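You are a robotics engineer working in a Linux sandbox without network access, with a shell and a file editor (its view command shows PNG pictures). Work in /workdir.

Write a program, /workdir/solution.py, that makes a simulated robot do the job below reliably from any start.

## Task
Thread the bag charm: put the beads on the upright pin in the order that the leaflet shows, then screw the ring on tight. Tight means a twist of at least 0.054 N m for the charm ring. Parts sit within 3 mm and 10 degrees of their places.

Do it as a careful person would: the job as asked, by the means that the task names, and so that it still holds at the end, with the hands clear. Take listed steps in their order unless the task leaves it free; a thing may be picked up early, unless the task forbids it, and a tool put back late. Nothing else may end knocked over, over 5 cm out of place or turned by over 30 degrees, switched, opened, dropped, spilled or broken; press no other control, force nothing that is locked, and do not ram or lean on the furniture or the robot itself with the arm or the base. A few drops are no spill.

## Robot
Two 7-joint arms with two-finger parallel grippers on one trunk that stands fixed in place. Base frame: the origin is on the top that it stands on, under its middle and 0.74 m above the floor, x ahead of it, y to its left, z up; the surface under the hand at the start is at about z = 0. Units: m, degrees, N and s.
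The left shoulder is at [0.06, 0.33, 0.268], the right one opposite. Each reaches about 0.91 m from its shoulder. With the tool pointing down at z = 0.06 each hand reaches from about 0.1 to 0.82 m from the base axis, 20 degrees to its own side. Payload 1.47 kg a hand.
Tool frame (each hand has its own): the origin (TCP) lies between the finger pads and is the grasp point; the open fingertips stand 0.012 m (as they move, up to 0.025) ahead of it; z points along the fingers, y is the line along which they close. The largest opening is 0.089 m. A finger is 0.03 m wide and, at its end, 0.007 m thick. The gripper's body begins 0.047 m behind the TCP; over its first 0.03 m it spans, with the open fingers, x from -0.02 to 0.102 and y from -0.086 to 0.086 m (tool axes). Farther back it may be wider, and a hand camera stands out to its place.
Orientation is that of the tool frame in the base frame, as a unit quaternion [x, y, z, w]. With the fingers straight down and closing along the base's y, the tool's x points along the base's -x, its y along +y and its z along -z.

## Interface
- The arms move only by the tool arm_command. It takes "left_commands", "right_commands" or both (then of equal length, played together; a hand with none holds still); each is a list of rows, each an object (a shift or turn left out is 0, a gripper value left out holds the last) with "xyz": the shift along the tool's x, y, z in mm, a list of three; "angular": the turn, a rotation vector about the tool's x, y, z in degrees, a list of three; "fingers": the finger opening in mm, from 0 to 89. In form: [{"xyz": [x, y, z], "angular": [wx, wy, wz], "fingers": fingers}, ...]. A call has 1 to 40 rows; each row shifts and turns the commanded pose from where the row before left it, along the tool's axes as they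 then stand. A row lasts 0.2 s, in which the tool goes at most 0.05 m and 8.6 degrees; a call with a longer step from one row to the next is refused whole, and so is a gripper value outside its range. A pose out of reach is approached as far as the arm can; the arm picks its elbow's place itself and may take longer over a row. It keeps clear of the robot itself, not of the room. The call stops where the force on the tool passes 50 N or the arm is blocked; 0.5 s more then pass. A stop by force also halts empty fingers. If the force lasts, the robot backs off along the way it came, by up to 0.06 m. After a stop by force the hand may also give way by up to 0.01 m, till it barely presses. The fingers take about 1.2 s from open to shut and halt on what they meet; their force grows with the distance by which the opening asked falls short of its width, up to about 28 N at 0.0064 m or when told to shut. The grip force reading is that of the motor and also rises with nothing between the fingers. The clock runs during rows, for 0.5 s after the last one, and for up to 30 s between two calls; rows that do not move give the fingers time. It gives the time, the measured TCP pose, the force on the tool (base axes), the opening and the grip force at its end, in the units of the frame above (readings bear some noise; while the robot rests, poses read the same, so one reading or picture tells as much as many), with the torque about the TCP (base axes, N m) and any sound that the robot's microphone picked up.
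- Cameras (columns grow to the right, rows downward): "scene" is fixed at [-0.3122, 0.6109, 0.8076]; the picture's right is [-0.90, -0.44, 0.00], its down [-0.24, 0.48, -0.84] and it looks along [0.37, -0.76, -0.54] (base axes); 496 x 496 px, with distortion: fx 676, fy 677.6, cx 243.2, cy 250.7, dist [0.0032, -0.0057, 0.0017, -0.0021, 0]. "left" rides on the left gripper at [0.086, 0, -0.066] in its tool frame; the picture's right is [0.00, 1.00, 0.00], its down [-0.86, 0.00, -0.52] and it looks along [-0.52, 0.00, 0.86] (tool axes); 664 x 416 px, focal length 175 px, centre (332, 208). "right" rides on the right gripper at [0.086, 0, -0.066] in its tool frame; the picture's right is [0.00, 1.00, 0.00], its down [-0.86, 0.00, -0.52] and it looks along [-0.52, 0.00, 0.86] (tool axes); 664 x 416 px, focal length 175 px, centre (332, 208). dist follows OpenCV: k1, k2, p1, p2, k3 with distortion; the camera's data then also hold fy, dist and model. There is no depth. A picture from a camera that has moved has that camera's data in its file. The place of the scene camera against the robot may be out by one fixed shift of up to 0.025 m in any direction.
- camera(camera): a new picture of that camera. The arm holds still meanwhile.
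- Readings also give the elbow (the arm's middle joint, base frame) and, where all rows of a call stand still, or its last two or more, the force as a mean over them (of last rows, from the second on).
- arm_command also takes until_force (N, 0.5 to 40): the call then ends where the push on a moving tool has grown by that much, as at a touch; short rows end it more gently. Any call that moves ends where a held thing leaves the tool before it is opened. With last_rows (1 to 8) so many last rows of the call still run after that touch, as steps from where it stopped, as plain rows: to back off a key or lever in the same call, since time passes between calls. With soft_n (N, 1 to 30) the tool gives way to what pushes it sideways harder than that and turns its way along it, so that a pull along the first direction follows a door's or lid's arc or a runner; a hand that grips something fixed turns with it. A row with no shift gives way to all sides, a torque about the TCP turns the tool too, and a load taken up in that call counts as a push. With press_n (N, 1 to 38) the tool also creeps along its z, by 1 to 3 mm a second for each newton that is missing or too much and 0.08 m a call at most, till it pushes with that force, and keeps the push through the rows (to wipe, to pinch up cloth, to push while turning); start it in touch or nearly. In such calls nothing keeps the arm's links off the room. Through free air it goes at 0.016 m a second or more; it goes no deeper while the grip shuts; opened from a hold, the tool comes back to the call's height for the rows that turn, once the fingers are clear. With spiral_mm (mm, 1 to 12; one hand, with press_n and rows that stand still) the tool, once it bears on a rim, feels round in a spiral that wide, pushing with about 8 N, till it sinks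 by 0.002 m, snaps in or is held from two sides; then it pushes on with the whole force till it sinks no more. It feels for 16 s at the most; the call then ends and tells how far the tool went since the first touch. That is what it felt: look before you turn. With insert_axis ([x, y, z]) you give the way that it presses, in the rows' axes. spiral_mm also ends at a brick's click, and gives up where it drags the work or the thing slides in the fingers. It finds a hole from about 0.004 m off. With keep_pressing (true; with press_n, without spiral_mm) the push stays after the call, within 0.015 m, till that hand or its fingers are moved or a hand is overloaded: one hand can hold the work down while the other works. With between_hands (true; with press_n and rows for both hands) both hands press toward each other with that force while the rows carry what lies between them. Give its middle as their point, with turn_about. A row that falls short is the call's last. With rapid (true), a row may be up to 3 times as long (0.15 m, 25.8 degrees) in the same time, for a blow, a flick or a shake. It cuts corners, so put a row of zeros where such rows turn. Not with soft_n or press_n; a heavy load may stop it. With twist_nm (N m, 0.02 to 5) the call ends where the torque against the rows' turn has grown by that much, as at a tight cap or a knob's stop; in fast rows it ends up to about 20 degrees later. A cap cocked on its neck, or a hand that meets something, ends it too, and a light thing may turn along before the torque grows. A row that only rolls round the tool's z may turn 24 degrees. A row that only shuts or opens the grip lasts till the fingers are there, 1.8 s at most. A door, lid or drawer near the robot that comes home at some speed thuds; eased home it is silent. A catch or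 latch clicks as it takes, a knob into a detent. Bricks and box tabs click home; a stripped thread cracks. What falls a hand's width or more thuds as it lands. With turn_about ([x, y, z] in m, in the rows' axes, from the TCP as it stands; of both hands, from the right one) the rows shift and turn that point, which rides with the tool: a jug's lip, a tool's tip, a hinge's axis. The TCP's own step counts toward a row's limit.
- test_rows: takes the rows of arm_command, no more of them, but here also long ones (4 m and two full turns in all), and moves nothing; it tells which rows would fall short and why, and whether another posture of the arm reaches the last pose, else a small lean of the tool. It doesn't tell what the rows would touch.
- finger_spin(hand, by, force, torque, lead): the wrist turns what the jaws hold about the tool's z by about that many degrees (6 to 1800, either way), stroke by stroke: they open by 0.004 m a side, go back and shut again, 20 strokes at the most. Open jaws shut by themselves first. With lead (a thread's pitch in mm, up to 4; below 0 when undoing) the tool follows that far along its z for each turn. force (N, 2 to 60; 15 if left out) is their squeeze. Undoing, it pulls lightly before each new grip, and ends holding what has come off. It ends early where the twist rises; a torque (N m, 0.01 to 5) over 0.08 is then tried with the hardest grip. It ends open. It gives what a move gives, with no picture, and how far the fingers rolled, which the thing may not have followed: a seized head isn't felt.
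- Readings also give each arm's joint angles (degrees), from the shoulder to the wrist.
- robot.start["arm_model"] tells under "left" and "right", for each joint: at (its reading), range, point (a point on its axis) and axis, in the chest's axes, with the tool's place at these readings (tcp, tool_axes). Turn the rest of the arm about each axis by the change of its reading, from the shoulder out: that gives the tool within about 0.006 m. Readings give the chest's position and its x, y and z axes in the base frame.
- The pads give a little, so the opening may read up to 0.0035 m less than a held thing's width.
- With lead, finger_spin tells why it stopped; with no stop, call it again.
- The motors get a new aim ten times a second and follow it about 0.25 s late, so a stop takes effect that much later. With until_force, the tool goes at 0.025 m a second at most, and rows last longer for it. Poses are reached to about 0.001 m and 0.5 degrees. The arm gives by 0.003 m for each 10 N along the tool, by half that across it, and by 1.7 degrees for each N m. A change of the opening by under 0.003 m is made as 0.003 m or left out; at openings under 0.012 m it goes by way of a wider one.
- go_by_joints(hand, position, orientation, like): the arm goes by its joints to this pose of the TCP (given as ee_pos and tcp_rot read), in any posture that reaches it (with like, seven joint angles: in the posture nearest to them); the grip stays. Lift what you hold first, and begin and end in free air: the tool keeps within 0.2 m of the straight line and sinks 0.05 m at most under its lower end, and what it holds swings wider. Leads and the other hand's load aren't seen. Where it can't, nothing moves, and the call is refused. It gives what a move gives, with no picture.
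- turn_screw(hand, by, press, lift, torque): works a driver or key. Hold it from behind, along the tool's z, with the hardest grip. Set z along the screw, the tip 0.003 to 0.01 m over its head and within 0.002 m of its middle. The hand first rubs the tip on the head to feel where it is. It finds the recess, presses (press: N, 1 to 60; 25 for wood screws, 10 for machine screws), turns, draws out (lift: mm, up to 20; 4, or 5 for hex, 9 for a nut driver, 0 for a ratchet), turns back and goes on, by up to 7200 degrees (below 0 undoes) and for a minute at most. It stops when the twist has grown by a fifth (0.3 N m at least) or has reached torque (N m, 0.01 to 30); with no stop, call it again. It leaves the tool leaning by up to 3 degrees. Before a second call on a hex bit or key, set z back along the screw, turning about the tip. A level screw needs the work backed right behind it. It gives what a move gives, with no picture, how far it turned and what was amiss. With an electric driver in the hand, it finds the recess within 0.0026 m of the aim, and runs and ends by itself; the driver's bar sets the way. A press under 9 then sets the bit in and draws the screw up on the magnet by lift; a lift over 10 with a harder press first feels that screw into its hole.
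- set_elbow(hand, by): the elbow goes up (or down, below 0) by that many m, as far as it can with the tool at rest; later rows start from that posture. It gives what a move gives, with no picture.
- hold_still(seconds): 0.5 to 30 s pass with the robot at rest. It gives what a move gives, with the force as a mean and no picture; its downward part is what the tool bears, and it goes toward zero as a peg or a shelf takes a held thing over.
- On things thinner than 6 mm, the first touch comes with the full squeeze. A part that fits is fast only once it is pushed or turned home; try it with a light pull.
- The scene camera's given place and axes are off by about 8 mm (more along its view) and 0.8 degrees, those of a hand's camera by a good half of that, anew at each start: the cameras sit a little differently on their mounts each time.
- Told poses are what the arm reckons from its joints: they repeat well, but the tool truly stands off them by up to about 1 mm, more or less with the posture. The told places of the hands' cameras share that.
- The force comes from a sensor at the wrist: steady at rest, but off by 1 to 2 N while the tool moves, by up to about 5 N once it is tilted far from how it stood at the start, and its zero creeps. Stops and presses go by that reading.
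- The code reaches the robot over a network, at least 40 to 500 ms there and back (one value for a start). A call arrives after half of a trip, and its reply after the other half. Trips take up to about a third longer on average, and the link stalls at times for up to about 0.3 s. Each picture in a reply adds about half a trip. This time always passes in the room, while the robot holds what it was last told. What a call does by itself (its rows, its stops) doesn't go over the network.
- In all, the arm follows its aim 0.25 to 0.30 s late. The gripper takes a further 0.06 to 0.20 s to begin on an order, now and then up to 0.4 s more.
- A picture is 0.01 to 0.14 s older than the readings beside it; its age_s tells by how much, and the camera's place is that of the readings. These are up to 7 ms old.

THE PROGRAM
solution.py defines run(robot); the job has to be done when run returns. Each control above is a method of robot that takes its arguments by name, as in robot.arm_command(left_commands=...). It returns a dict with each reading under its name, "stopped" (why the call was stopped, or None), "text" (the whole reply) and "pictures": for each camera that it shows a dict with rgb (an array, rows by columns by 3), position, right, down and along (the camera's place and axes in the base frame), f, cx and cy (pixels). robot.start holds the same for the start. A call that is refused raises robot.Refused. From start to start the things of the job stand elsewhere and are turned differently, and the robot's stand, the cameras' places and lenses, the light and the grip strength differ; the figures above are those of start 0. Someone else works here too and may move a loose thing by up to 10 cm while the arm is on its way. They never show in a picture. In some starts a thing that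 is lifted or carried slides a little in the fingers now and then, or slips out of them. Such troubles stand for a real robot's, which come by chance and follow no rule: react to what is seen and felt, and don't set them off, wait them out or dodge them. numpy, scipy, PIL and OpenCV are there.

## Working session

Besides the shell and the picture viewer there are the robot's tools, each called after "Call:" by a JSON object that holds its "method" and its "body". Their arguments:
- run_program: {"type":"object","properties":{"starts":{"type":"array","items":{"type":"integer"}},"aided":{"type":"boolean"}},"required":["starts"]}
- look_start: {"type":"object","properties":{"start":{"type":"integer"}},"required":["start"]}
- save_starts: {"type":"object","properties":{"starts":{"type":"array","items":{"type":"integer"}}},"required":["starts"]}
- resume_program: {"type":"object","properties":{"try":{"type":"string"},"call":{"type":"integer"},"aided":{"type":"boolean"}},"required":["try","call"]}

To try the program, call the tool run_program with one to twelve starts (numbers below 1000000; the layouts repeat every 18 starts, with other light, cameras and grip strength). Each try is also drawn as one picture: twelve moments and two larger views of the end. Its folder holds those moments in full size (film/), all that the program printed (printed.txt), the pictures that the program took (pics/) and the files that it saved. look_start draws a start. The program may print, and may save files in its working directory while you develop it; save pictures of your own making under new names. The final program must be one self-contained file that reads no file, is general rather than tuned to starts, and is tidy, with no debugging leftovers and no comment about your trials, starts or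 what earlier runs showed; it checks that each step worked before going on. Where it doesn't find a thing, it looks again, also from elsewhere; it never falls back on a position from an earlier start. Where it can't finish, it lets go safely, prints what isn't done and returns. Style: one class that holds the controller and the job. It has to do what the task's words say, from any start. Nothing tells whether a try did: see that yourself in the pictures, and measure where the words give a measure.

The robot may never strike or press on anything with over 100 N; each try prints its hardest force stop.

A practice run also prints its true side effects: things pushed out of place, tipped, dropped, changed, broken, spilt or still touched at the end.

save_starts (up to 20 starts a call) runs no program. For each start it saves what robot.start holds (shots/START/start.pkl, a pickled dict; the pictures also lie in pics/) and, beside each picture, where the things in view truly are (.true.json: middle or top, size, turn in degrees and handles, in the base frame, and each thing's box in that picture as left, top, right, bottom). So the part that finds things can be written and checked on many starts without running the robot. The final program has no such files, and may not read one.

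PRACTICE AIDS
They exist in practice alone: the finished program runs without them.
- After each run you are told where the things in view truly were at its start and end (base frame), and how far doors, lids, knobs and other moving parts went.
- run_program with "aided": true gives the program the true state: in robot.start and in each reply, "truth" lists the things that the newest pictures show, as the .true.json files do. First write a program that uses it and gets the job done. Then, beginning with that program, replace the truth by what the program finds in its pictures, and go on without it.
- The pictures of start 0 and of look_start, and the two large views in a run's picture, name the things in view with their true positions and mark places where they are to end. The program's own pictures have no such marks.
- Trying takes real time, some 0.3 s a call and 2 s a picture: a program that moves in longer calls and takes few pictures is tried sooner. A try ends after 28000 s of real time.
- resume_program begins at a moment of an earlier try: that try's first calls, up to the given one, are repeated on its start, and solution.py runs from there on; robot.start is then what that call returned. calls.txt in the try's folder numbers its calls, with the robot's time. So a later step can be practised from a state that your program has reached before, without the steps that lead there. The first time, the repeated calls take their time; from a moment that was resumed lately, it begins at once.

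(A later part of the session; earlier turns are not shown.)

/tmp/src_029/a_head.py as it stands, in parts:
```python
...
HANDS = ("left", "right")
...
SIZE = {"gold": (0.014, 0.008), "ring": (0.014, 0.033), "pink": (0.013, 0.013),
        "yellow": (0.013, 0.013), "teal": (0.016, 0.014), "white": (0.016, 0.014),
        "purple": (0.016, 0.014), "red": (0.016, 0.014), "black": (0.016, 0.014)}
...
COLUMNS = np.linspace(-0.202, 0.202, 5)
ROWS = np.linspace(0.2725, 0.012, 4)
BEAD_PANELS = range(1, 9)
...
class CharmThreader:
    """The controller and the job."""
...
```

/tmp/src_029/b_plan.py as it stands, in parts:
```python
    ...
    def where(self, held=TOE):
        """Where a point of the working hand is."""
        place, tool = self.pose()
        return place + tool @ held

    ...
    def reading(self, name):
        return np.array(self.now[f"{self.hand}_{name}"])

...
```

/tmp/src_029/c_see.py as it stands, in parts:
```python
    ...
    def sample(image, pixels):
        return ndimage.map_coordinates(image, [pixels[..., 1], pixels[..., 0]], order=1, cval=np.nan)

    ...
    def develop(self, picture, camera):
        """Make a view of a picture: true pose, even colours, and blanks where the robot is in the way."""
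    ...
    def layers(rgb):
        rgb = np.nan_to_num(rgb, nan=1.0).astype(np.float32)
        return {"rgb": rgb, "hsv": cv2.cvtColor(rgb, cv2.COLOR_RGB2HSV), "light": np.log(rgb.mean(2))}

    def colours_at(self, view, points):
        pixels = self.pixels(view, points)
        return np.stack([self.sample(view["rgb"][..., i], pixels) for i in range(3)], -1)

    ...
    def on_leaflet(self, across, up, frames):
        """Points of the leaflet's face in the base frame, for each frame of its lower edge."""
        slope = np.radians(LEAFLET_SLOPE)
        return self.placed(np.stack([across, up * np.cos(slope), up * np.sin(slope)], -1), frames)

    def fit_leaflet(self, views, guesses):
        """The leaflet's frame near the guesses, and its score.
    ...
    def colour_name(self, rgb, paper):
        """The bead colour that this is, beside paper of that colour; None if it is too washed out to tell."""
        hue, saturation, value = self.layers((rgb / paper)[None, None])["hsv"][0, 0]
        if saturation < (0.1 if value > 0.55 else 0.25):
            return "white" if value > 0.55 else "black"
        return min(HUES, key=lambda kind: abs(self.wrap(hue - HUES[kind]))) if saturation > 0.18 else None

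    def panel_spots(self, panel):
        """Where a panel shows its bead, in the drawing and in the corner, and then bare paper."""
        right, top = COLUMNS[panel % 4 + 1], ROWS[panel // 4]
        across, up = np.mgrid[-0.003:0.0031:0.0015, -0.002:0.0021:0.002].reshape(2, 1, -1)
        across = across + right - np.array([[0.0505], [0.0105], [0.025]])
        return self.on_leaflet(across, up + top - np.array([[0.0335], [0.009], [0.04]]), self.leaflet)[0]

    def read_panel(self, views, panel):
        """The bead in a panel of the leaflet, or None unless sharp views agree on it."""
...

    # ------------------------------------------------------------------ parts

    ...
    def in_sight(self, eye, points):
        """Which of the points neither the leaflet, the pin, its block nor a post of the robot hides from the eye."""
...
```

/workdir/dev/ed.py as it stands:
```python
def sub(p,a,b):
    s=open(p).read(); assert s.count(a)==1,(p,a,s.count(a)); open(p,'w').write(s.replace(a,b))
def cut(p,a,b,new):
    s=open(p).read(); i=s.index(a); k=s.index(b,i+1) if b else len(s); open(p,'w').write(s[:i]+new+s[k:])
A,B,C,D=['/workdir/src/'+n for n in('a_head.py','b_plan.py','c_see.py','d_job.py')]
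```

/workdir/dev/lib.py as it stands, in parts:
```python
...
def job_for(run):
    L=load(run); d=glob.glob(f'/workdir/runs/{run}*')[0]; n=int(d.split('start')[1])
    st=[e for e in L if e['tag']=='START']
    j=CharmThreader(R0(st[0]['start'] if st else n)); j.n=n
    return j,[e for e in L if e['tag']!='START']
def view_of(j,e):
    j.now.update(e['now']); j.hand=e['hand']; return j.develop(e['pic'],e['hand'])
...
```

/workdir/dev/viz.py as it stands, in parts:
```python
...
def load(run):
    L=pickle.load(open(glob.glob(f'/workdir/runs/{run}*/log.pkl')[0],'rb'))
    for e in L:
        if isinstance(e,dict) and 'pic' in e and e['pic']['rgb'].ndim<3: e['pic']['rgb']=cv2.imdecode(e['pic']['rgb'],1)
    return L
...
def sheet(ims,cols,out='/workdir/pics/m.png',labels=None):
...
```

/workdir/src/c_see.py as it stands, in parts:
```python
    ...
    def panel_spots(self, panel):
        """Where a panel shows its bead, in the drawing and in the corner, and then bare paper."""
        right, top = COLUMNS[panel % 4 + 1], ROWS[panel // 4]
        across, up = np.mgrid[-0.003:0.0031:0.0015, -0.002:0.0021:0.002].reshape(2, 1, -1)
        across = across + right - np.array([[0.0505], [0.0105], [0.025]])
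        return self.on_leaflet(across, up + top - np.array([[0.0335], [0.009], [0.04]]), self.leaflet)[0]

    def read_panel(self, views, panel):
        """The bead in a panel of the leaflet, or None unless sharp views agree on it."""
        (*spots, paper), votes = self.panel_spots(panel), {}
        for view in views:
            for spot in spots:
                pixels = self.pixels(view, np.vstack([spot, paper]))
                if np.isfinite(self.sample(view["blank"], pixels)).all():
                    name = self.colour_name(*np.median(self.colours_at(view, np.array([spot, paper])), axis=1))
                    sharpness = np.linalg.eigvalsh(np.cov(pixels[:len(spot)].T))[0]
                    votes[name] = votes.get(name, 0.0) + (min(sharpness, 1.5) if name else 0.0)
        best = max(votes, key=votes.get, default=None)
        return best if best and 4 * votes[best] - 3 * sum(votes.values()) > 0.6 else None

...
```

View /workdir/pics/m.png

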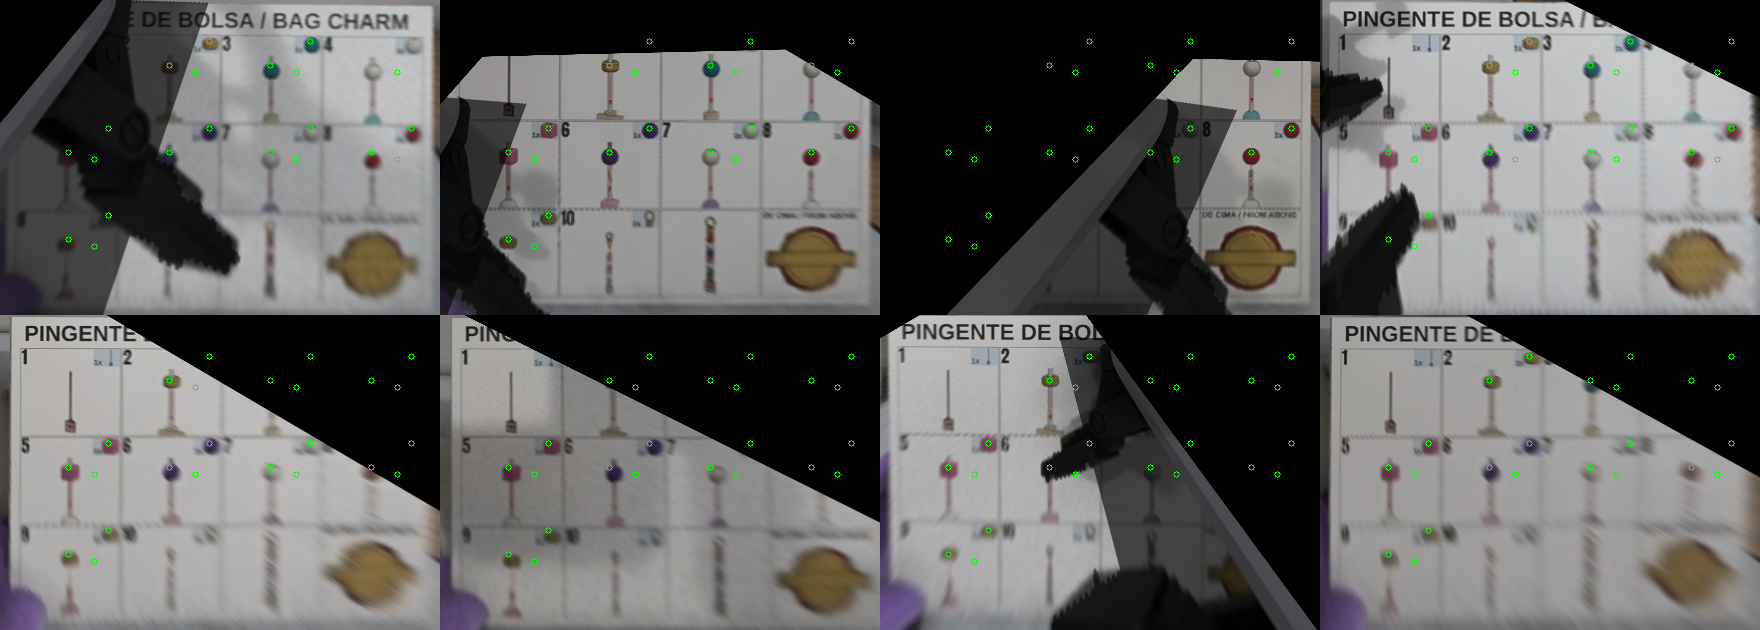

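```bash
cd /workdir; export OMP_NUM_THREADS=1 OPENBLAS_NUM_THREADS=1; cat src/b_plan.py
```

```text
    # ------------------------------------------------------------------ geometry

    @staticmethod
    def level(heading):
        """The level unit vector with this heading."""
        turn = np.radians(heading)
        return np.stack([np.cos(turn), np.sin(turn), 0 * turn], -1)

    @staticmethod
    def bearing(vector):
        return np.degrees(np.arctan2(vector[..., 1], vector[..., 0]))

    @staticmethod
    def wrap(angle, period=360.0):
        return (angle + period / 2) % period - period / 2

    def stance(self, point, heading, lean=LEAN, held=TOE):
        """The tool pose that has the tool's point `held` at `point`, leaning towards `heading`."""
        ahead, c, s = self.level(heading), np.cos(np.radians(lean)), np.sin(np.radians(lean))
        x, z = c * ahead + s * UP, s * ahead - c * UP
        axes = np.column_stack([x, np.cross(z, x), z])
        return point - axes @ held, axes

    @staticmethod
    def finger_reach(opening):
        """How far the fingertips stand ahead of the TCP; they swing on 55 mm links."""
        return np.sqrt(0.055 ** 2 - (opening / 2 - 0.009) ** 2) - 0.0305

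    # ------------------------------------------------------------------ kinematics

    def load_arm(self, hand):
        """Restate the robot's arm model for the folded posture."""
        model, chest = self.robot.start["arm_model"][hand], np.array(self.now["chest position"])
        axes = np.array(model["axis"])
        arm = self.arm[hand] = {
            "at": np.array(model["at"]), "range": np.array(model["range"]),
            "point": np.array(model["point"]) + chest,
            "axis": axes / np.linalg.norm(axes, axis=1, keepdims=True),
            "tcp": np.array(model["tcp"]) + chest, "tool": np.array(model["tool_axes"]).T}
        folded = self.forward(hand, FOLDED[None])
        arm.update({key: folded[key][0] for key in ("point", "axis", "tcp", "tool")}, at=FOLDED)

    def forward(self, hand, joints):
        """Joint places and axes, link turns and the tool pose, for each row of joint angles."""
        arm, count = self.arm[hand], len(joints)
        turn, shift = np.tile(np.eye(3), (count, 1, 1)), np.zeros((count, 3))
        points, axes, turns = [], [], []
        for point, axis, angle in zip(arm["point"], arm["axis"], np.radians(joints - arm["at"]).T):
            points.append(turn @ point + shift)
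            axes.append(turn @ axis)
            cross, angle = np.cross(np.eye(3), axis), angle[:, None, None]
            turn = turn @ (np.eye(3) + np.sin(angle) * cross + (1 - np.cos(angle)) * (cross @ cross))
            shift = points[-1] - turn @ point
            turns.append(turn)
        return {"point": np.stack(points, 1), "axis": np.stack(axes, 1), "turn": np.stack(turns, 1),
                "tcp": turn @ arm["tcp"] + shift, "tool": turn @ arm["tool"]}

    def inverse(self, hand, joints, places, tools, steps):
        """Move each row of joint angles to its tool pose; also tells which rows got there."""
        low, high = self.arm[hand]["range"].T
        for _ in range(steps):
            state = self.forward(hand, joints)
            twist = Rotation.from_matrix(tools @ state["tool"].transpose(0, 2, 1)).as_rotvec()
            error = np.hstack([places - state["tcp"], 0.25 * twist])
            lever = state["tcp"][:, None] - state["point"]
            effect = np.concatenate([np.cross(state["axis"], lever), 0.25 * state["axis"]], 2)
            normal = effect.transpose(0, 2, 1) @ effect + 1e-4 * np.eye(6)
            step = np.degrees(effect @ np.linalg.solve(normal, error[..., None]))[..., 0]
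            step /= np.maximum(1, np.abs(step).max(1, keepdims=True) / 20)
            joints = np.clip(joints + step, low, high)
        return joints, np.linalg.norm(error, axis=1) < 0.002

    # ------------------------------------------------------------------ clearance

    def hand_balls(self, opening):
        """The hand as balls (x, y, z in the tool's axes, radius); the fingers' come last."""
        half, tip = opening / 2, self.finger_reach(opening)
        balls = [(0, 0, -0.16, 0.042), (0, 0, -0.12, 0.047), (0.065, 0, -0.1, 0.018),
                 (-0.045, 0, -0.1, 0.022), (-0.045, 0, -0.125, 0.022)]
        for side in (1, -1):
            balls += [(0.089, side * 0.008, -0.071, 0.02), (0, side * 0.03, -0.09, 0.035),
                      (0, side * (half / 2 + 0.036), -0.062, 0.021), (0, side * (half + 0.018), tip - 0.064, 0.02)]
        for side in (1, -1):
            balls += [(x, side * (half + radius), tip - back, radius)
                      for back, radius in ((0.003, 0.0038), (0.01, 0.004), (0.018, 0.0045),
                                           (0.028, 0.006), (0.04, 0.008))
                      for x in np.linspace(radius - 0.016, 0.016 - radius, 4)]
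        return np.array(balls)

    def body(self, hand, joints, opening):
        """Centres and radii of the balls of arm and hand, for each row of joint angles."""
        arm, state, balls = self.arm[hand], self.forward(hand, joints), self.hand_balls(opening)
        link = ARM_BALLS[:, 0].astype(int)
        local = ARM_BALLS[:, 1:4] + arm["point"][0] - arm["point"][link]
        links = state["point"][:, link] + np.einsum("nkij,kj->nki", state["turn"][:, link], local)
        tool = state["tcp"][:, None] + balls[:, :3] @ state["tool"].transpose(0, 2, 1)
        return np.concatenate([links, tool], 1), np.r_[ARM_BALLS[:, 4], balls[:, 3]]

    def robot_posts(self):
        """The pedestals, shoulders, flanges and the mast, as upright cylinders (x, y, radius, bottom, top)."""
        shapes = [(0.018, 0.062, 0.036, 0.1), (0.0, 0.048, 0.1, 0.2), (0.0, 0.053, 0.2, 0.33), (0.0, 0.06, -1, 0.012)]
        return np.array([(arm["point"][0, 0] + ahead, arm["point"][0, 1], *shape)
                         for ahead, *shape in shapes for arm in self.arm.values()]
                        + [(0.0, 0.0, 0.045, 0.0, 1.5), (0.0, 0.0, 0.07, 0.0, 0.1)])

    def pin_posts(self):
        return np.array([(*self.pin[:2], radius, 0.0, top) for radius, top in ((0.008, self.stack_top), (0.003, PIN_TOP))])

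    @staticmethod
    def middle_height(kind, tilt=0):
        """How high over the ground a part has its middle; for the ring, that of its nut."""
        return SIZE[kind][0] / 2 if tilt else 0.005 if kind == "ring" else SIZE[kind][1] / 2

    def part_posts(self, part):
        (x, y, z), (width, height) = part["at"], SIZE[part["kind"]]
        if part["kind"] != "ring":
            radius = 0.0095 if part["kind"] in SQUARE else 0.0085
            return np.array([(x, y, radius, -1, z + (width if part["tilt"] else height))])
        loop = part["at"] + 0.0165 * self.level(part["yaw"]) * (part["tilt"] > 0)
        return np.array([(x, y, 0.0085, -1, z + width), (*loop[:2], 0.012, -1, z + (width if part["tilt"] else height))])

    def posts(self, but=None):
        """The job's things as upright cylinders. Mats, block and the part `but` only mark known ground."""
        ground = [(x, y, 0.06, -1, -1) for x, y, _ in self.placed(np.array(MATS + (BLOCK,))[:, :3], self.station)[0]]
        parts = [self.part_posts(part) - [0, 0, 0, 0, part is but] for part in self.parts if part["real"]]
        return np.vstack([self.pin_posts(), ground, *parts])

    def box_distance(self, points, box, top):
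        """Distance to a box of the station; below zero inside it."""
        local = (points - self.pin) @ self.level(self.station[2] + np.array([0, 90])).T
        out = np.concatenate([np.abs(local - box[:2]) - box[2:], points[..., 2:] - top], -1)
        return np.linalg.norm(np.maximum(out, 0), axis=-1) + np.minimum(out.max(-1), 0)

    @staticmethod
    def corner_distance(one, other):
        """Distance to a solid, from those to two of its faces that meet at a right angle."""
        return np.where((one > 0) & (other > 0), np.hypot(one, other), np.maximum(one, other))

    def post_distance(self, points, posts):
        """Distance from each point to each post, and its level part."""
        x, y, z = (points[..., i, None] for i in range(3))
        out = np.hypot(x - posts[:, 0], y - posts[:, 1]) - posts[:, 2]
        return self.corner_distance(out, np.maximum(posts[:, 3] - z, z - posts[:, 4])), out

    def leaflet_distance(self, points, frame, width=LEAFLET_WIDTH):
        """Distance to a leaflet with this frame, and to all that stands behind it."""
        slope, offsets = np.radians(LEAFLET_SLOPE), points - [frame[0], frame[1], 0]
        normal = np.cos(slope) * UP - np.sin(slope) * self.level(frame[2] + 90)
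        out = np.maximum(offsets @ normal, points[..., 2] - LEAFLET_TOP)
        return self.corner_distance(out, np.abs(offsets @ self.level(frame[2])) - width / 2)

    def room_distance(self, centres, radii, but):
        """Distance from the centres to the room. Away from the known things it counts as tall."""
        z, (robot, beside) = centres[..., 2], self.post_distance(centres, self.robot_posts())
        robot = robot.min(-1) - BODY_MARGIN * (radii > 0.01)
        if self.leaflet is None:
            return np.minimum(robot, z - LEAFLET_TOP - 0.015)
        things, out = self.post_distance(centres, self.posts(but))
        away = np.minimum(beside.min(-1), out.min(-1))
        floor = np.clip(0.7 * (away - 0.1), np.where(radii > 0.01, 0.0, -1.0), LEAFLET_TOP)
        back, others = self.level(self.station[2] + 90), self.placed(OTHER_LEAFLETS, self.station)[0]
        room = np.minimum.reduce([things.min(-1), z - floor, BACK_LIMIT - (centres - self.pin) @ back,
                                  self.box_distance(centres, BLOCK, BLOCK_TOP),
                                  self.leaflet_distance(centres, self.leaflet) - 0.002 - radii / 10,
                                  *(self.leaflet_distance(centres, (x, y, self.station[2]), 1.0) for x, y, _ in others)])
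        return np.minimum(robot, room + (but["leeway"] if but else 0.0) * np.where(radii > 0.01, 0.5, 1.0))

    def gaps(self, hand, joints, opening, but=None, keep_off=None):
        """Each ball's gap to the nearest obstacle, for each row of joint angles; and the balls' radii."""
        centres, radii = self.body(hand, joints, opening)
        distance = self.room_distance(centres, radii, but)
        distance[:, :PEDESTAL_BALLS - 1] = 1.0
        far = len(ARM_BALLS) - 4
        own = np.linalg.norm(centres[:, far:, None] - centres[:, None, :PEDESTAL_BALLS], axis=3)
        distance[:, far:] = np.minimum(distance[:, far:], (own - radii[:PEDESTAL_BALLS]).min(2) - 0.02)
        if keep_off is not None:
            distance = np.minimum(distance, keep_off.query(centres)[0] - 0.05)
        return distance - radii, radii

    # ------------------------------------------------------------------ planning

    def postures(self, hand, routes):
        """Many ways to follow the routes: the route's number and the joint angles at its poses."""
        arm, seeds = self.arm[hand], max(12, 300 // len(routes))
        number = np.repeat(np.arange(len(routes)), seeds)
        places = np.array([[pose[0] for pose in route["poses"]] for route in routes])[number]
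        tools = np.array([[pose[1] for pose in route["poses"]] for route in routes])[number]
        sense = np.sign(arm["axis"][0, 2])
        outward = self.bearing(places[:, 0] - 0.25 * tools[:, 0, :, 2] - arm["point"][0])
        swivel = self.random.uniform(-110, 110, len(number))
        roll = outward - self.bearing(tools[:, 0, :, 0]) + self.random.uniform(-40, 40, len(number))
        joints = np.tile([0, 0, 0, 120, 0, 70, 0.0], (len(number), 1))
        joints[:, [0, 2, 6]] = sense * self.wrap(np.column_stack([outward + swivel, -swivel, roll]))
        joints[:, 1] = self.random.uniform(-50, 50, len(number))
        joints[::seeds] = self.now[hand + "_joint angles"]
        good, path = np.ones(len(number), bool), []
        for i in range(places.shape[1]):
            joints, there = self.inverse(hand, joints, places[:, i], tools[:, i], 8 if i else 25)
            good &= there
            path.append(joints)
        return number[good], np.stack(path, 1)[good]

    def plans(self, hand, routes, opening, but=None, keep_off=None):
        """The best ways in which this hand can get to a route and follow it, each with its cost."""
        number, path = self.postures(hand, routes)
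        if not len(number):
            return []
        start, (low, high) = np.array(self.now[hand + "_joint angles"]), self.arm[hand]["range"].T
        free = np.divide(*self.gaps(hand, path.reshape(-1, 7), opening, but, keep_off))
        free = free.reshape(*path.shape[:2], -1).min(1)
        slack = np.minimum(path - low, high - path)
        slack[..., 3] = np.minimum(slack[..., 3], (path[..., 3] - 25) / 2)
        elbow = self.forward(hand, path[:, 0])["point"][:, 3, 2] - self.arm[hand]["point"][0, 2]
        cost = (np.exp(-5 * free).sum(1) + np.exp(-slack.min(1) / 6).sum(1)
                + 30 * (0.3 - elbow) ** 2 + (path[:, 0, 2] / 200) ** 2
                + 0.002 * np.abs(np.diff(path, axis=1))[..., :6].max(2, initial=0).sum(1)
                + 0.002 * np.abs(path[:, 0] - start).max(1)
                + sum(6 * np.exp(-np.abs(path[:, 0] - joints).max(1) / 25) for joints in self.refused[hand])
                + np.array([route["cost"] for route in routes])[number])
        found, misses = [], np.zeros(len(routes))
        for i in np.argsort(cost):
            if free[i].min() > 0 and misses[number[i]] < 4 and len(found) < 3:
                way = self.way(hand, path[i, 0], but)
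                if way is None:
                    misses[number[i]] += 1
                else:
                    found.append({"hand": hand, "route": routes[number[i]], "cost": cost[i], "way": way, "path": path[i]})
        return found

    def way(self, hand, goal, but):
        """Joint angles from the present ones to the goal, with a clear straight way between them."""
        start = np.array(self.now[hand + "_joint angles"])
        state = self.forward(hand, np.array([(start + goal) / 2, goal]).repeat(2, axis=0))
        raised, _ = self.inverse(hand, np.array([(start + goal) / 2, goal]).repeat(2, axis=0),
                                 state["tcp"] + np.outer([0.08, 0.18] * 2, UP), state["tool"], 10)
        for way in [[start, goal]] + [[start, via, goal] for via in raised]:
            gaps, _ = self.gaps(hand, self.between(way, 2), self.now[hand + "_grip_width"], but)
            if (gaps >= np.minimum(0.02, np.minimum(gaps[0], gaps[-1]) - 0.004)).all():
                return way
        return None

    @staticmethod
    def between(way, step):
        """The way's joint angles, at most `step` degrees apart."""
        return np.vstack([way[0]] + [np.linspace(a, b, 2 + int(np.abs(b - a).max() / step))[1:]
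                                     for a, b in zip(way, way[1:])])

    def go_to(self, hands, routes, opening, but=None):
        """Bring the best-placed hand to the first pose of the best route, and return that route."""
        balls = self.hand_balls(opening)
        routes = [route for route in sorted(routes, key=lambda route: route["cost"]) if all(
            (self.room_distance(place + balls[:, :3] @ tool.T, balls[:, 3], but) > balls[:, 3]).all()
            for place, tool in route["poses"])]
        for _ in range(4):
            plans, refusals = [], sum(map(len, self.refused.values()))
            for first in range(0, len(routes), 48):
                if all(plan["cost"] > routes[first]["cost"] + 1 for plan in plans):
                    plans += [plan for hand in hands
                              for plan in self.plans(hand, routes[first:first + 48], opening, but)]
            for plan in sorted(plans, key=lambda p: p["cost"] + 0.2 * (p["hand"] != self.hand)):
                if self.make_way(plan) and self.swing(plan["hand"], plan["way"]):
                    self.hand = plan["hand"]
                    if not self.held and abs(self.reading("grip_width") - opening) > 0.003:
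                        self.fingers(opening)
                    return plan["route"]
            if refusals == sum(map(len, self.refused.values())):
                break
        return None

    def make_way(self, plan):
        """Take the idle arm out of the space that the plan sweeps, and from over the pin."""
        idle = OTHER[plan["hand"]]
        centres, radii = self.body(plan["hand"], np.vstack([self.between(plan["way"], 12), plan["path"]]), OPENING)
        over_pin = self.pin * [1, 1, 0] + np.outer(np.arange(0.15, 0.6, 0.03), UP)
        taken = cKDTree(np.vstack([centres[:, radii > 0.015].reshape(-1, 3), over_pin]))
        opening = self.now[idle + "_grip_width"]
        centres, radii = self.body(idle, np.array([self.now[idle + "_joint angles"]]), opening)
        if (taken.query(centres[0])[0] - radii).min() > 0.07:
            return True
        shoulder = self.arm[idle]["point"][0]
        heading = self.bearing(self.pose(idle)[1][:, 0])
        routes = [{"cost": 0.0, "poses": [self.stance(
            shoulder + out * self.level(np.sign(shoulder[1]) * side) + 0.06 * UP, heading + turn, lean)]}
            for out in (0.3, 0.42) for side in (-40, 0, 40, 80, 110)
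            for turn in (-40, 0, 40) for lean in (10, LEAN)]
        return any(self.swing(idle, away["way"])
                   for away in self.plans(idle, routes, opening, keep_off=taken))

    # ------------------------------------------------------------------ motion

    def pose(self, hand=None):
        hand = hand or self.hand
        return np.array(self.now[hand + "_ee_pos"]), Rotation.from_quat(self.now[hand + "_tcp_rot"]).as_matrix()

    def where(self, held=TOE):
        """Where a point of the working hand is."""
        place, tool = self.pose()
        return place + tool @ held

    def heading(self):
        return self.bearing(self.pose()[1][:, 1]) + 90

    def reading(self, name):
        return np.array(self.now[f"{self.hand}_{name}"])

    def take_in(self, reply):
        """Keep a move's readings; True unless something stopped it. A part that slips away interrupts the work."""
        self.now.update(reply)
        if self.held and not self.grips(self.held["width"]):
            raise InterruptedError("the part has slipped out of the fingers")
        return not reply["stopped"]

    def swing(self, hand, way):
        """Go by the joints, in hops short enough to stay on the way that was checked; True if the arm got there."""
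        if np.abs(way[0] - self.now[hand + "_joint angles"]).max() > 2:
            return False
        hops = self.between(way, 70)[1:]
        state = self.forward(hand, hops)
        try:
            there = all(self.take_in(self.robot.go_by_joints(
                hand=hand, position=place.tolist(), orientation=Rotation.from_matrix(tool).as_quat().tolist(),
                like=like.tolist())) for like, place, tool in zip(hops, state["tcp"], state["tool"]))
        except self.robot.Refused:
            there = False
        if not there:
            self.refused[hand].append(way[-1])
        return there

    def command(self, rows, **options):
        """Play rows with the working hand; True unless something stopped them."""
        return all(self.take_in(self.robot.arm_command(**{self.hand + "_commands": rows[first:first + 40]}, **options))
                   for first in range(0, len(rows), 40))

    def move(self, *poses, step=0.02, **options):
        """Go through the poses in straight lines; True if the hand got to the last."""
        rows, (place, tool) = [], self.pose()
        for goal, goal_tool in poses:
            shift, twist = goal - place, Rotation.from_matrix(tool.T @ goal_tool).as_rotvec()
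            count = 1 + int(max(np.linalg.norm(shift) / step, np.degrees(np.linalg.norm(twist)) / 6))
            for i in range(count):
                axes = tool @ Rotation.from_rotvec(twist * i / count).as_matrix()
                rows.append({"xyz": (1000 * shift @ axes / count).tolist(),
                             "angular": (np.degrees(twist) / count).tolist()})
            place, tool = goal, goal_tool
        return self.command(rows, **options) and np.linalg.norm(self.pose()[0] - place) < 0.003

    def shift(self, by, **options):
        place, tool = self.pose()
        return self.move((place + by, tool), **options)

    def feel_down(self, depth, step=0.001):
        """Lower the hand gently; True if it met something."""
        self.shift(-depth * UP, step=step, until_force=3)
        return bool(self.now["stopped"])

    def settle(self, place, tool, side):
        """Come onto a pose from one side, more exactly than one move does; gives the level error."""
        for _ in range(3):
            self.move((place + 0.002 * side, tool), (place, tool), step=0.0015)
            error = np.linalg.norm((self.pose()[0] - place)[:2])
            if error < 0.0005:
                break
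        return error

    def rise(self, height=TRAVEL_Z):
        if self.where()[2] < height - 0.003:
            self.shift((height - self.where()[2]) * UP)

    def fingers(self, opening):
        self.command([{"fingers": 1000 * opening}])
        return float(self.reading("grip_width"))

    def grips(self, width, exactly=False):
        """True if the fingers have halted on a thing of this width; `exactly` tells the kinds of bead apart."""
        under, over = (0.0016, 0.0004) if exactly else (0.003, 0.0012)
        return -under < self.reading("grip_width") - width < over

    def release(self):
        self.held = None
        self.fingers(OPENING)
```

```bash
cd /workdir; export OMP_NUM_THREADS=1 OPENBLAS_NUM_THREADS=1; cat > /tmp/e.py <<'E'
exec(open('dev/ed.py').read())
sub(C,"np.array([[0.0335], [0.009], [0.04]])","np.array([[0.0355], [0.0095], [0.04]])")
sub(C,"""        for view in views:
            for spot in spots:
                pixels = self.pixels(view, np.vstack([spot, paper]))
                if np.isfinite(self.sample(view["blank"], pixels)).all():
                    name = self.colour_name(*np.median(self.colours_at(view, np.array([spot, paper])), axis=1))
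                    sharpness = np.linalg.eigvalsh(np.cov(pixels[:len(spot)].T))[0]
                    votes[name] = votes.get(name, 0.0) + (min(sharpness, 1.5) if name else 0.0)
""","""        for view, spot in itertools.product(views, spots):
            pixels = self.pixels(view, np.vstack([spot, paper]))
            if np.isfinite(self.sample(view["blank"], pixels)).all() and self.in_sight(view["position"], spot).all():
                name = self.colour_name(*np.median(self.colours_at(view, np.array([spot, paper])), axis=1))
                sharpness = np.linalg.eigvalsh(np.cov(pixels[:len(spot)].T))[0]
                votes[name] = votes.get(name, 0.0) + (min(sharpness, 1.5) if name else 0.0)
""")
E
python /tmp/e.py; cat > dev/leafall.py <<'E'
from lib import *
from multiprocessing import Pool
TR=['gold','teal','white','pink','purple','white','red','gold']
def one(run):
    try: j,L=job_for(run)
    except Exception as e: return run+' nolog'
    first=[j.develop(j.robot.start['pictures'][c],c) for c in HANDS]
    S=[e for e in L if 'survey' in e['tag']]
    views=first+[view_of(j,e) for e in S]
    e=L[len(S)]
    j.station=e['station']; j.leaflet=e['leaflet']
    res=[]
    for panel in BEAD_PANELS:
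        (*spots,paper)=j.panel_spots(panel); out=[]; good=0
        for k,view in enumerate(views):
            for spot in spots:
                px=j.pixels(view,np.vstack([spot,paper]))
                if np.isfinite(j.sample(view['blank'],px)).all() and j.in_sight(view['position'],spot).all():
                    a,b=np.median(j.colours_at(view,np.array([spot,paper])),axis=1)
                    n=j.colour_name(a,b); s=np.linalg.eigvalsh(np.cov(px[:len(spot)].T))[0]
                    if n==TR[panel-1]: good+=min(s,1.5)
                    elif n or s>0.5: out.append('%d:%s %.2f'%(k,n,s))
        r=j.read_panel(views,panel)
        if out or r!=TR[panel-1] or good<1.2: res.append('p%d %s g%.1f %s'%(panel,'' if r==TR[panel-1] else 'XXX%s'%r,good,out))
    return '%s %d %s'%(run,len(S),res)
runs=[os.path.basename(d) for a in sys.argv[1:] for d in sorted(glob.glob(f'/workdir/runs/{a}_*'))]
with Pool(4) as p:
    for r in p.imap(one,runs): print(r)
E
cd dev; grep -n "^import\|^def load" -A3 viz.py | head; nproc; time python leafall.py 025 026 029
```

```text
1:import pickle,numpy as np,cv2,glob
2:def load(run):
3-    L=pickle.load(open(glob.glob(f'/workdir/runs/{run}*/log.pkl')[0],'rb'))
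4-    for e in L:
5-        if isinstance(e,dict) and 'pic' in e and e['pic']['rgb'].ndim<3: e['pic']['rgb']=cv2.imdecode(e['pic']['rgb'],1)
1Traceback (most recent call last):
  File "/workdir/dev/leafall.py", line 26, in <module>
    runs=[os.path.basename(d) for a in sys.argv[1:] for d in sorted(glob.glob(f'/workdir/runs/{a}_*'))]
          ^^
NameError: name 'os' is not defined. Did you forget to import 'os'?

real	0m0.397s
user	0m0.339s
sys	0m0.040s
```

```bash
cd /workdir/dev; export OMP_NUM_THREADS=1 OPENBLAS_NUM_THREADS=1; sed -i 's/^from multiprocessing import Pool/import os/; s/^with Pool(4) as p:/if 1:/; s/p.imap(one/map(one/' leafall.py; sed -i "s#glob.glob(f'/workdir/runs/{run}\*/log.pkl')\[0\]#sorted(glob.glob(f'/workdir/runs/{run}*/log.pkl'),key=len)[0]#" viz.py; sed -i "s#d=glob.glob(f'/workdir/runs/{run}\*')\[0\]#d=sorted(glob.glob(f'/workdir/runs/{run}*'),key=len)[0]#" lib.py; time python leafall.py 025 026 029
```

```text
025_start1 3 []
025_start11 3 ["p1  g6.0 ['1:white 0.28']", "p5  g6.9 ['1:white 0.21']", "p8  g3.7 ['1:white 0.13', '1:white 0.15']"]
025_start12 3 []
025_start15 3 []
025_start16 3 []
025_start2 3 ["p1  g4.9 ['1:white 0.57', '1:white 0.62']"]
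026_start10 3 ["p4  g4.8 ['1:red 0.21']"]
026_start17 3 ["p1  g4.8 ['1:white 0.43', '1:black 0.52']", "p2  g4.8 ['1:white 0.54', '1:white 0.65']", "p8  g3.7 ['1:white 0.20']"]
026_start18 3 ["p1  g6.5 ['1:black 0.67']"]
026_start21 3 []
026_start22 3 ["p1  g6.0 ['1:white 0.69', '1:white 0.80']", "p2  g5.4 ['1:None 0.76']", "p4  g4.6 ['1:white 0.45', '1:white 0.51']", "p5  g6.0 ['1:white 0.49', '1:None 0.56']", "p8  g3.1 ['1:white 0.33', '1:white 0.37']"]
026_start23 3 ["p1  g6.0 ['1:white 0.47', '1:white 0.53']", "p5  g5.0 ['1:black 0.35']", "p8  g2.2 ['1:white 0.25']"]
026_start24 3 ["p8  g3.4 ['1:white 0.13', '1:white 0.16']"]
026_start31 3 []
026_start8 3 []
026_start9 3 ["p1  g6.2 ['1:white 0.48', '1:white 0.54']", "p8  g2.4 ['1:white 0.25']"]
029_start25 8 ["p1  g9.8 ['1:white 0.84', '1:white 0.97']", "p2  g7.9 ['1:white 0.92', '1:white 1.05']", "p4  g9.2 ['1:white 0.63']", "p5  g8.7 ['1:white 0.60', '1:white 0.68']", "p8 XXXNone g3.6 ['1:white 0.40', '1:white 0.45', '7:white 0.45']"]
029_start26 3 ["p1  g6.4 ['1:black 0.61']"]
029_start27 3 ["p1  g7.5 ['0:white 0.72', '1:None 0.61']", "p2  g5.5 ['0:white 0.64', '0:white 0.71']", "p5  g4.9 ['0:white 0.43']", "p7  g4.6 ['0:white 0.35', '0:white 0.38']", "p8  g1.7 ['0:white 0.28']"]
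029_start28 3 ["p5  g4.9 ['1:black 0.23', '1:black 0.27']", 'p8  g1.0 []']
029_start29 3 []
029_start30 3 []
029_start32 3 ["p1 XXXNone g3.1 ['1:white 0.48', '1:white 0.53']", "p5  g5.9 ['1:black 0.40']"]
029_start33 4 ["p2  g6.5 ['1:black 0.95']", "p8  g3.6 ['5:white 0.10', '5:white 0.14']"]
029_start34 5 ["p1  g7.1 ['1:white 0.62', '1:white 0.69']", "p4  g6.5 ['1:white 0.44']", "p5  g8.5 ['1:white 0.46', '1:white 0.51']", "p8  g3.8 ['1:white 0.33', '1:white 0.37']"]
029_start35 3 ["p1  g6.0 ['1:white 0.39']", "p5  g7.5 ['1:black 0.29', '1:black 0.34']", "p8  g4.2 ['1:white 0.18']"]
029_start37 3 []
029_start49 4 ["p8  g6.4 ['0:white 0.42', '4:None 1.52']"]
real	0m15.246s
user	0m14.292s
sys	0m0.935s
```

```bash
cd /workdir/dev; export OMP_NUM_THREADS=1 OPENBLAS_NUM_THREADS=1; cat > /tmp/v.py <<'E'
import sys; sys.path.insert(0,'/workdir/dev')
from lib import *
ims=[]
for run,c in (('029_start25','right'),('029_start27','left'),('026_start17','right'),('029_start34','right')):
    j,L=job_for(run); v=j.develop(j.robot.start['pictures'][c],c); j.station=L[-1]['station']; j.leaflet=L[-1]['leaflet']
    im=(v['rgb']*np.where(np.isnan(v['blank']),0.6,1)[...,None]).clip(0,255).astype(np.uint8).copy()
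    for p in BEAD_PANELS:
        for q in j.pixels(v,j.panel_spots(p)[:,7]): cv2.circle(im,tuple(int(x) for x in q),1,(0,255,0),1)
    ims.append(im)
sheet(ims,2)
E
python /tmp/v.py
```

```text
(no output)
```

View /workdir/pics/m.png

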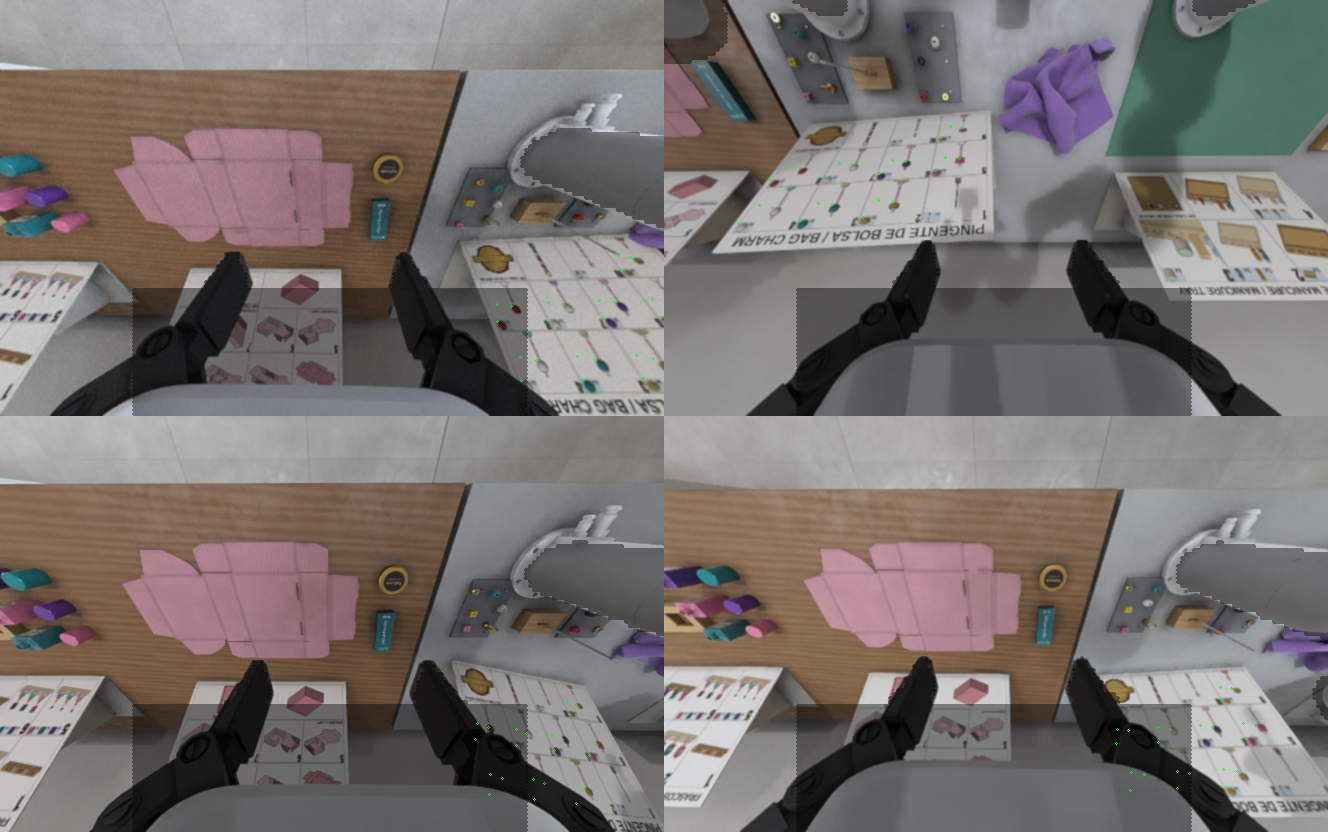

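```bash
cd /workdir; export OMP_NUM_THREADS=1 OPENBLAS_NUM_THREADS=1; cat > /tmp/e.py <<'E'
exec(open('dev/ed.py').read())
cut(C,"    def panel_spots(self, panel):","    # ------------------------------------------------------------------ parts",'''    def panel_spots(self, panel, frame):
        """Where a panel shows its bead, in the drawing and in the corner, and then bare paper."""
        right, top = COLUMNS[panel % 4 + 1], ROWS[panel // 4]
        across, up = np.mgrid[-0.003:0.0031:0.0015, -0.002:0.0021:0.002].reshape(2, 1, -1)
        across = across + right - np.array([[0.0505], [0.0105], [0.025]])
        return self.on_leaflet(across, up + top - np.array([[0.035], [0.009], [0.04]]), frame)[0]

    def read_leaflet(self, view):
        """What a view tells of the beads in the leaflet: panel, colour and weight of each reading.

        The leaflet is fitted afresh, since a camera's small errors grow towards the picture's edges.
        """
        frame, _ = self.fit_leaflet([view], self.leaflet)
        for panel in BEAD_PANELS if np.linalg.norm((frame - self.leaflet)[:2]) < 0.025 else ():
            *spots, paper = self.panel_spots(panel, frame)
            for spot in spots:
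                pixels = self.pixels(view, np.vstack([spot, paper]))
                if np.isfinite(self.sample(view["blank"], pixels)).all() and self.in_sight(view["position"], spot).all():
                    name = self.colour_name(*np.median(self.colours_at(view, np.array([spot, paper])), axis=1))
                    yield panel, name, min(np.linalg.eigvalsh(np.cov(pixels[:len(spot)].T))[0], 1.5)

    @staticmethod
    def bead_in(panel, readings):
        """The bead in a panel of the leaflet, or None unless sharp readings agree on it."""
        votes = {kind: sum(weight for *read, weight in readings if read == [panel, kind]) for kind in SIZE}
        best = max(votes, key=votes.get)
        return best if 4 * votes[best] - 3 * sum(votes.values()) > 0.6 else None

''')
E
cat dev/ed.py; python /tmp/e.py; sed -i 's/ and self.in_sight(view\["position"\], spot).all():/:/' src/c_see.py; cat > dev/leafall.py <<'E'
from lib import *
import os
TR=['gold','teal','white','pink','purple','white','red','gold']
def one(run):
    try: j,L=job_for(run)
    except Exception as e: return run+' nolog'
    first=[j.develop(j.robot.start['pictures'][c],c) for c in HANDS]
    S=[e for e in L if 'survey' in e['tag']]
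    if not S or len(L)<=len(S): return run+' none'
    views=first+[view_of(j,e) for e in S]
    e=L[len(S)]
    j.station=e['station']; j.leaflet=e['leaflet']
    R=[]; out=[]
    for k,v in enumerate(views):
        r=list(j.read_leaflet(v)); R+=r
        f,q=j.fit_leaflet([v],j.leaflet)
        bad=['p%d:%s %.2f'%x for x in r if x[1]!=TR[x[0]-1] and (x[1] or x[2]>0.5)]
        if bad: out.append((k,np.round((f-j.leaflet)*[1000,1000,1]).tolist(),round(float(q),2),bad))
    return '%s %d %s g%.1f %s'%(run,len(S),[j.bead_in(p,R) for p in BEAD_PANELS]==TR,min(sum(x[2] for x in R if x[:2]==(p,TR[p-1])) for p in BEAD_PANELS),out)
for a in sys.argv[1:]:
    for d in sorted(glob.glob(f'/workdir/runs/{a}_*')): print(one(os.path.basename(d)))
E
cd dev;  time python leafall.py 025 026 029
```

```text
def sub(p,a,b):
    s=open(p).read(); assert s.count(a)==1,(p,a,s.count(a)); open(p,'w').write(s.replace(a,b))
def cut(p,a,b,new):
    s=open(p).read(); i=s.index(a); k=s.index(b,i+1) if b else len(s); open(p,'w').write(s[:i]+new+s[k:])
A,B,C,D=['/workdir/src/'+n for n in('a_head.py','b_plan.py','c_see.py','d_job.py')]
025_start1 3 True g2.6 []
025_start11 3 True g3.7 [(1, [3.0, 7.0, -0.0], 0.19, ['p5:black 0.20'])]
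025_start12 3 True g2.1 []
025_start15 3 True g2.4 []
025_start16 3 True g3.6 []
025_start2 3 True g2.7 []
026_start10 3 True g2.6 []
026_start17 3 True g4.1 [(1, [-2.0, 4.0, -1.0], 0.2, ['p1:black 0.51', 'p2:white 0.53', 'p2:white 0.64'])]
026_start18 3 True g2.9 [(1, [1.0, 4.0, -1.0], 0.19, ['p1:black 0.66'])]
026_start21 3 True g3.1 []
026_start22 3 False g1.6 [(4, [-15.0, -15.0, 2.0], 0.05, ['p7:white 1.50'])]
026_start23 3 True g2.6 []
026_start24 3 True g3.5 [(1, [-2.0, -5.0, -1.0], 0.18, ['p5:black 0.21'])]
026_start31 3 True g3.0 []
026_start8 3 True g3.9 []
026_start9 3 True g2.6 []
029_start25 8 True g5.2 [(1, [11.0, 18.0, 2.0], 0.18, ['p1:None 0.96'])]
029_start26 3 True g2.4 [(1, [1.0, 5.0, -1.0], 0.18, ['p1:black 0.59'])]
029_start27 3 True g2.6 [(3, [-1.0, 0.0, 0.0], 0.25, ['p7:white 0.42'])]
029_start28 3 True g1.0 []
029_start29 3 True g3.5 []
029_start30 3 True g2.0 []
029_start32 3 True g3.0 []
029_start33 4 True g2.9 [(1, [-6.0, -8.0, -2.0], 0.21, ['p2:white 0.97'])]
029_start34 5 True g4.5 []
029_start35 3 True g2.9 []
029_start37 3 True g3.1 []
029_start49 4 True g4.0 []
real	0m45.981s
user	0m45.247s
sys	0m0.768s
```

```bash
cd /workdir/dev; export OMP_NUM_THREADS=1 OPENBLAS_NUM_THREADS=1; cat > /tmp/ls.py <<'E'
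import sys; sys.path.insert(0,'/workdir/dev')
from lib import *
import os
TR=['gold','teal','white','pink','purple','white','red','gold']
rows=[]
for a in ('023','024','025','026','029'):
  for d in sorted(glob.glob(f'/workdir/runs/{a}_*')):
    run=os.path.basename(d)
    try: j,L=job_for(run)
    except Exception: continue
    S=[e for e in L if 'survey' in e['tag']]
    if not S or len(L)<=len(S): continue
    views=[j.develop(j.robot.start['pictures'][c],c) for c in HANDS]+[view_of(j,e) for e in S]
    e=L[len(S)]; j.station=e['station']; j.leaflet=e['leaflet']
    for k,v in enumerate(views):
      for panel in BEAD_PANELS:
        *spots,paper=j.panel_spots(panel,j.leaflet)
        right, top = COLUMNS[panel % 4 + 1], ROWS[panel // 4]
        for si,(spot,(a0,u0)) in enumerate(zip(spots,((0.0505,0.035),(0.0105,0.009)))):
          px=j.pixels(v,np.vstack([spot,paper]))
          if not np.isfinite(j.sample(v['blank'],px)).all(): continue
          u,ac=np.mgrid[20:-21:-1,-20:21]/1000
          P=j.on_leaflet(ac+right-a0,u+top-u0,j.leaflet)[0]
          pat=j.colours_at(v,P)/np.median(j.colours_at(v,paper),0)
          ok=np.isfinite(j.sample(v['blank'],j.pixels(v,P)))
          rows.append(dict(run=run,k=k,panel=panel,si=si,pat=np.float32(pat),ok=ok,sharp=np.linalg.eigvalsh(np.cov(px[:len(spot)].T))[0]))
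pickle.dump(rows,open('/tmp/leafrows.pkl','wb')); print(len(rows))
E
python /tmp/ls.py; cat > /tmp/ls2.py <<'E'
import sys; sys.path.insert(0,'/workdir/dev')
from lib import *
TR=['gold','teal','white','pink','purple','white','red','gold']
rows=pickle.load(open('/tmp/leafrows.pkl','rb'))
for R,lo in ((8,5),(12,6),(14,8)):
  st={}
  for r in rows:
    sl=(slice(20-R,21+lo),slice(20-R,21+R))
    if not r['ok'][sl].all() or r['sharp']<0.25: continue
    hsv=CharmThreader.layers(r['pat'])['hsv']
    chroma=ndimage.grey_erosion(hsv[...,1]*np.minimum(1,hsv[...,2]/0.4),5)[sl]
    i=np.unravel_index(chroma.argmax(),chroma.shape)
    st.setdefault((TR[r['panel']-1],r['si']),[]).append((chroma.max(),hsv[sl][i][0] if hsv[sl][i][0]>20 else hsv[sl][i][0]+360,hsv[sl][i][2]))
  print(R,lo)
  for k in sorted(st):
    a=np.array(st[k]); print(k,len(a),np.percentile(a[:,0],[0,2,50,98,100]),np.percentile(a[:,1],[0,2,50,98,100]).round(),np.percentile(a[:,2],[2,50,98]))
E
python /tmp/ls2.py
```

```text
1649
8 5
('gold', 0) 169 [0.158 0.275 0.437 0.505 0.519] [36. 37. 39. 41. 42.] [0.517 0.622 0.723]
('gold', 1) 178 [0.02  0.171 0.452 0.511 0.531] [ 35.  37.  40.  42. 242.] [0.495 0.659 0.823]
('pink', 0) 80 [0.227 0.376 0.468 0.49  0.493] [336. 337. 339. 341. 342.] [0.618 0.672 0.74 ]
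('pink', 1) 92 [0.283 0.377 0.467 0.49  0.492] [337. 337. 339. 341. 342.] [0.624 0.675 0.776]
('purple', 0) 116 [0.334 0.383 0.526 0.583 0.594] [261. 263. 265. 269. 271.] [0.429 0.521 0.576]
('purple', 1) 120 [0.255 0.375 0.53  0.577 0.587] [256. 262. 265. 268. 270.] [0.453 0.537 0.588]
('red', 0) 129 [0.411 0.464 0.678 0.743 0.752] [356. 356. 357. 360. 361.] [0.555 0.667 0.737]
('red', 1) 111 [0.31  0.464 0.674 0.751 0.766] [355. 356. 357. 359. 359.] [0.575 0.669 0.756]
('teal', 0) 87 [0.053 0.464 0.632 0.698 0.732] [183. 184. 186. 188. 263.] [0.449 0.539 0.802]
('teal', 1) 70 [0.015 0.23  0.637 0.691 0.702] [184. 184. 186. 214. 273.] [0.485 0.553 0.692]
('white', 0) 186 [0.039 0.047 0.062 0.086 0.089] [26. 28. 39. 51. 54.] [0.576 0.66  0.853]
('white', 1) 175 [0.025 0.03  0.053 0.07  0.079] [ 24.  29.  43. 211. 217.] [0.669 0.768 0.949]
12 6
('gold', 0) 166 [0.25  0.275 0.436 0.505 0.519] [36. 37. 39. 41. 42.] [0.53  0.621 0.724]
('gold', 1) 175 [0.033 0.242 0.452 0.511 0.531] [ 25.  37.  40.  42. 251.] [0.493 0.657 0.823]
('pink', 0) 79 [0.388 0.429 0.468 0.49  0.493] [336. 337. 339. 341. 342.] [0.61  0.672 0.741]
('pink', 1) 88 [0.375 0.396 0.466 0.49  0.492] [337. 337. 339. 341. 342.] [0.623 0.676 0.777]
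('purple', 0) 113 [0.334 0.395 0.526 0.584 0.594] [261. 263. 266. 269. 271.] [0.429 0.521 0.574]
('purple', 1) 118 [0.255 0.374 0.528 0.576 0.587] [256. 262. 265. 268. 270.] [0.453 0.536 0.586]
('red', 0) 128 [0.451 0.475 0.678 0.743 0.752] [356. 356. 357. 360. 361.] [0.555 0.666 0.737]
('red', 1) 105 [0.459 0.472 0.676 0.752 0.766] [355. 356. 357. 359. 359.] [0.575 0.669 0.75 ]
('teal', 0) 85 [0.054 0.461 0.632 0.698 0.732] [183. 184. 186. 188. 247.] [0.449 0.539 0.821]
('teal', 1) 68 [0.026 0.236 0.638 0.692 0.702] [184. 184. 186. 215. 353.] [0.484 0.553 0.692]
('white', 0) 186 [0.039 0.048 0.062 0.087 0.089] [22. 28. 39. 50. 54.] [0.56  0.658 0.856]
('white', 1) 167 [0.025 0.038 0.078 0.099 0.113] [ 35.  37. 208. 216. 217.] [0.515 0.936 1.053]
14 8
('gold', 0) 161 [0.25  0.274 0.433 0.492 0.519] [36. 37. 39. 41. 42.] [0.535 0.621 0.725]
('gold', 1) 172 [0.033 0.241 0.452 0.511 0.531] [ 25.  37.  40.  42. 210.] [0.508 0.656 0.823]
('pink', 0) 74 [0.388 0.428 0.468 0.49  0.493] [336. 337. 339. 341. 342.] [0.61  0.672 0.743]
('pink', 1) 88 [0.375 0.396 0.466 0.49  0.492] [337. 337. 339. 341. 342.] [0.623 0.676 0.777]
('purple', 0) 112 [0.334 0.395 0.526 0.584 0.594] [261. 263. 266. 269. 271.] [0.429 0.521 0.574]
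('purple', 1) 118 [0.255 0.374 0.528 0.576 0.587] [256. 262. 265. 268. 270.] [0.453 0.536 0.586]
('red', 0) 128 [0.451 0.475 0.678 0.743 0.752] [356. 356. 357. 360. 361.] [0.555 0.666 0.737]
('red', 1) 103 [0.459 0.472 0.675 0.752 0.766] [355. 356. 357. 359. 359.] [0.575 0.669 0.75 ]
('teal', 0) 83 [0.056 0.457 0.631 0.698 0.732] [183. 183. 186. 188. 243.] [0.449 0.539 0.84 ]
('teal', 1) 67 [0.026 0.503 0.638 0.692 0.702] [184. 184. 186. 189. 353.] [0.484 0.553 0.669]
('white', 0) 184 [0.039 0.048 0.063 0.087 0.1  ] [22. 28. 39. 50. 54.] [0.557 0.656 0.856]
('white', 1) 163 [0.035 0.047 0.082 0.107 0.141] [ 26.  38. 209. 217. 219.] [0.562 0.957 1.076]
```

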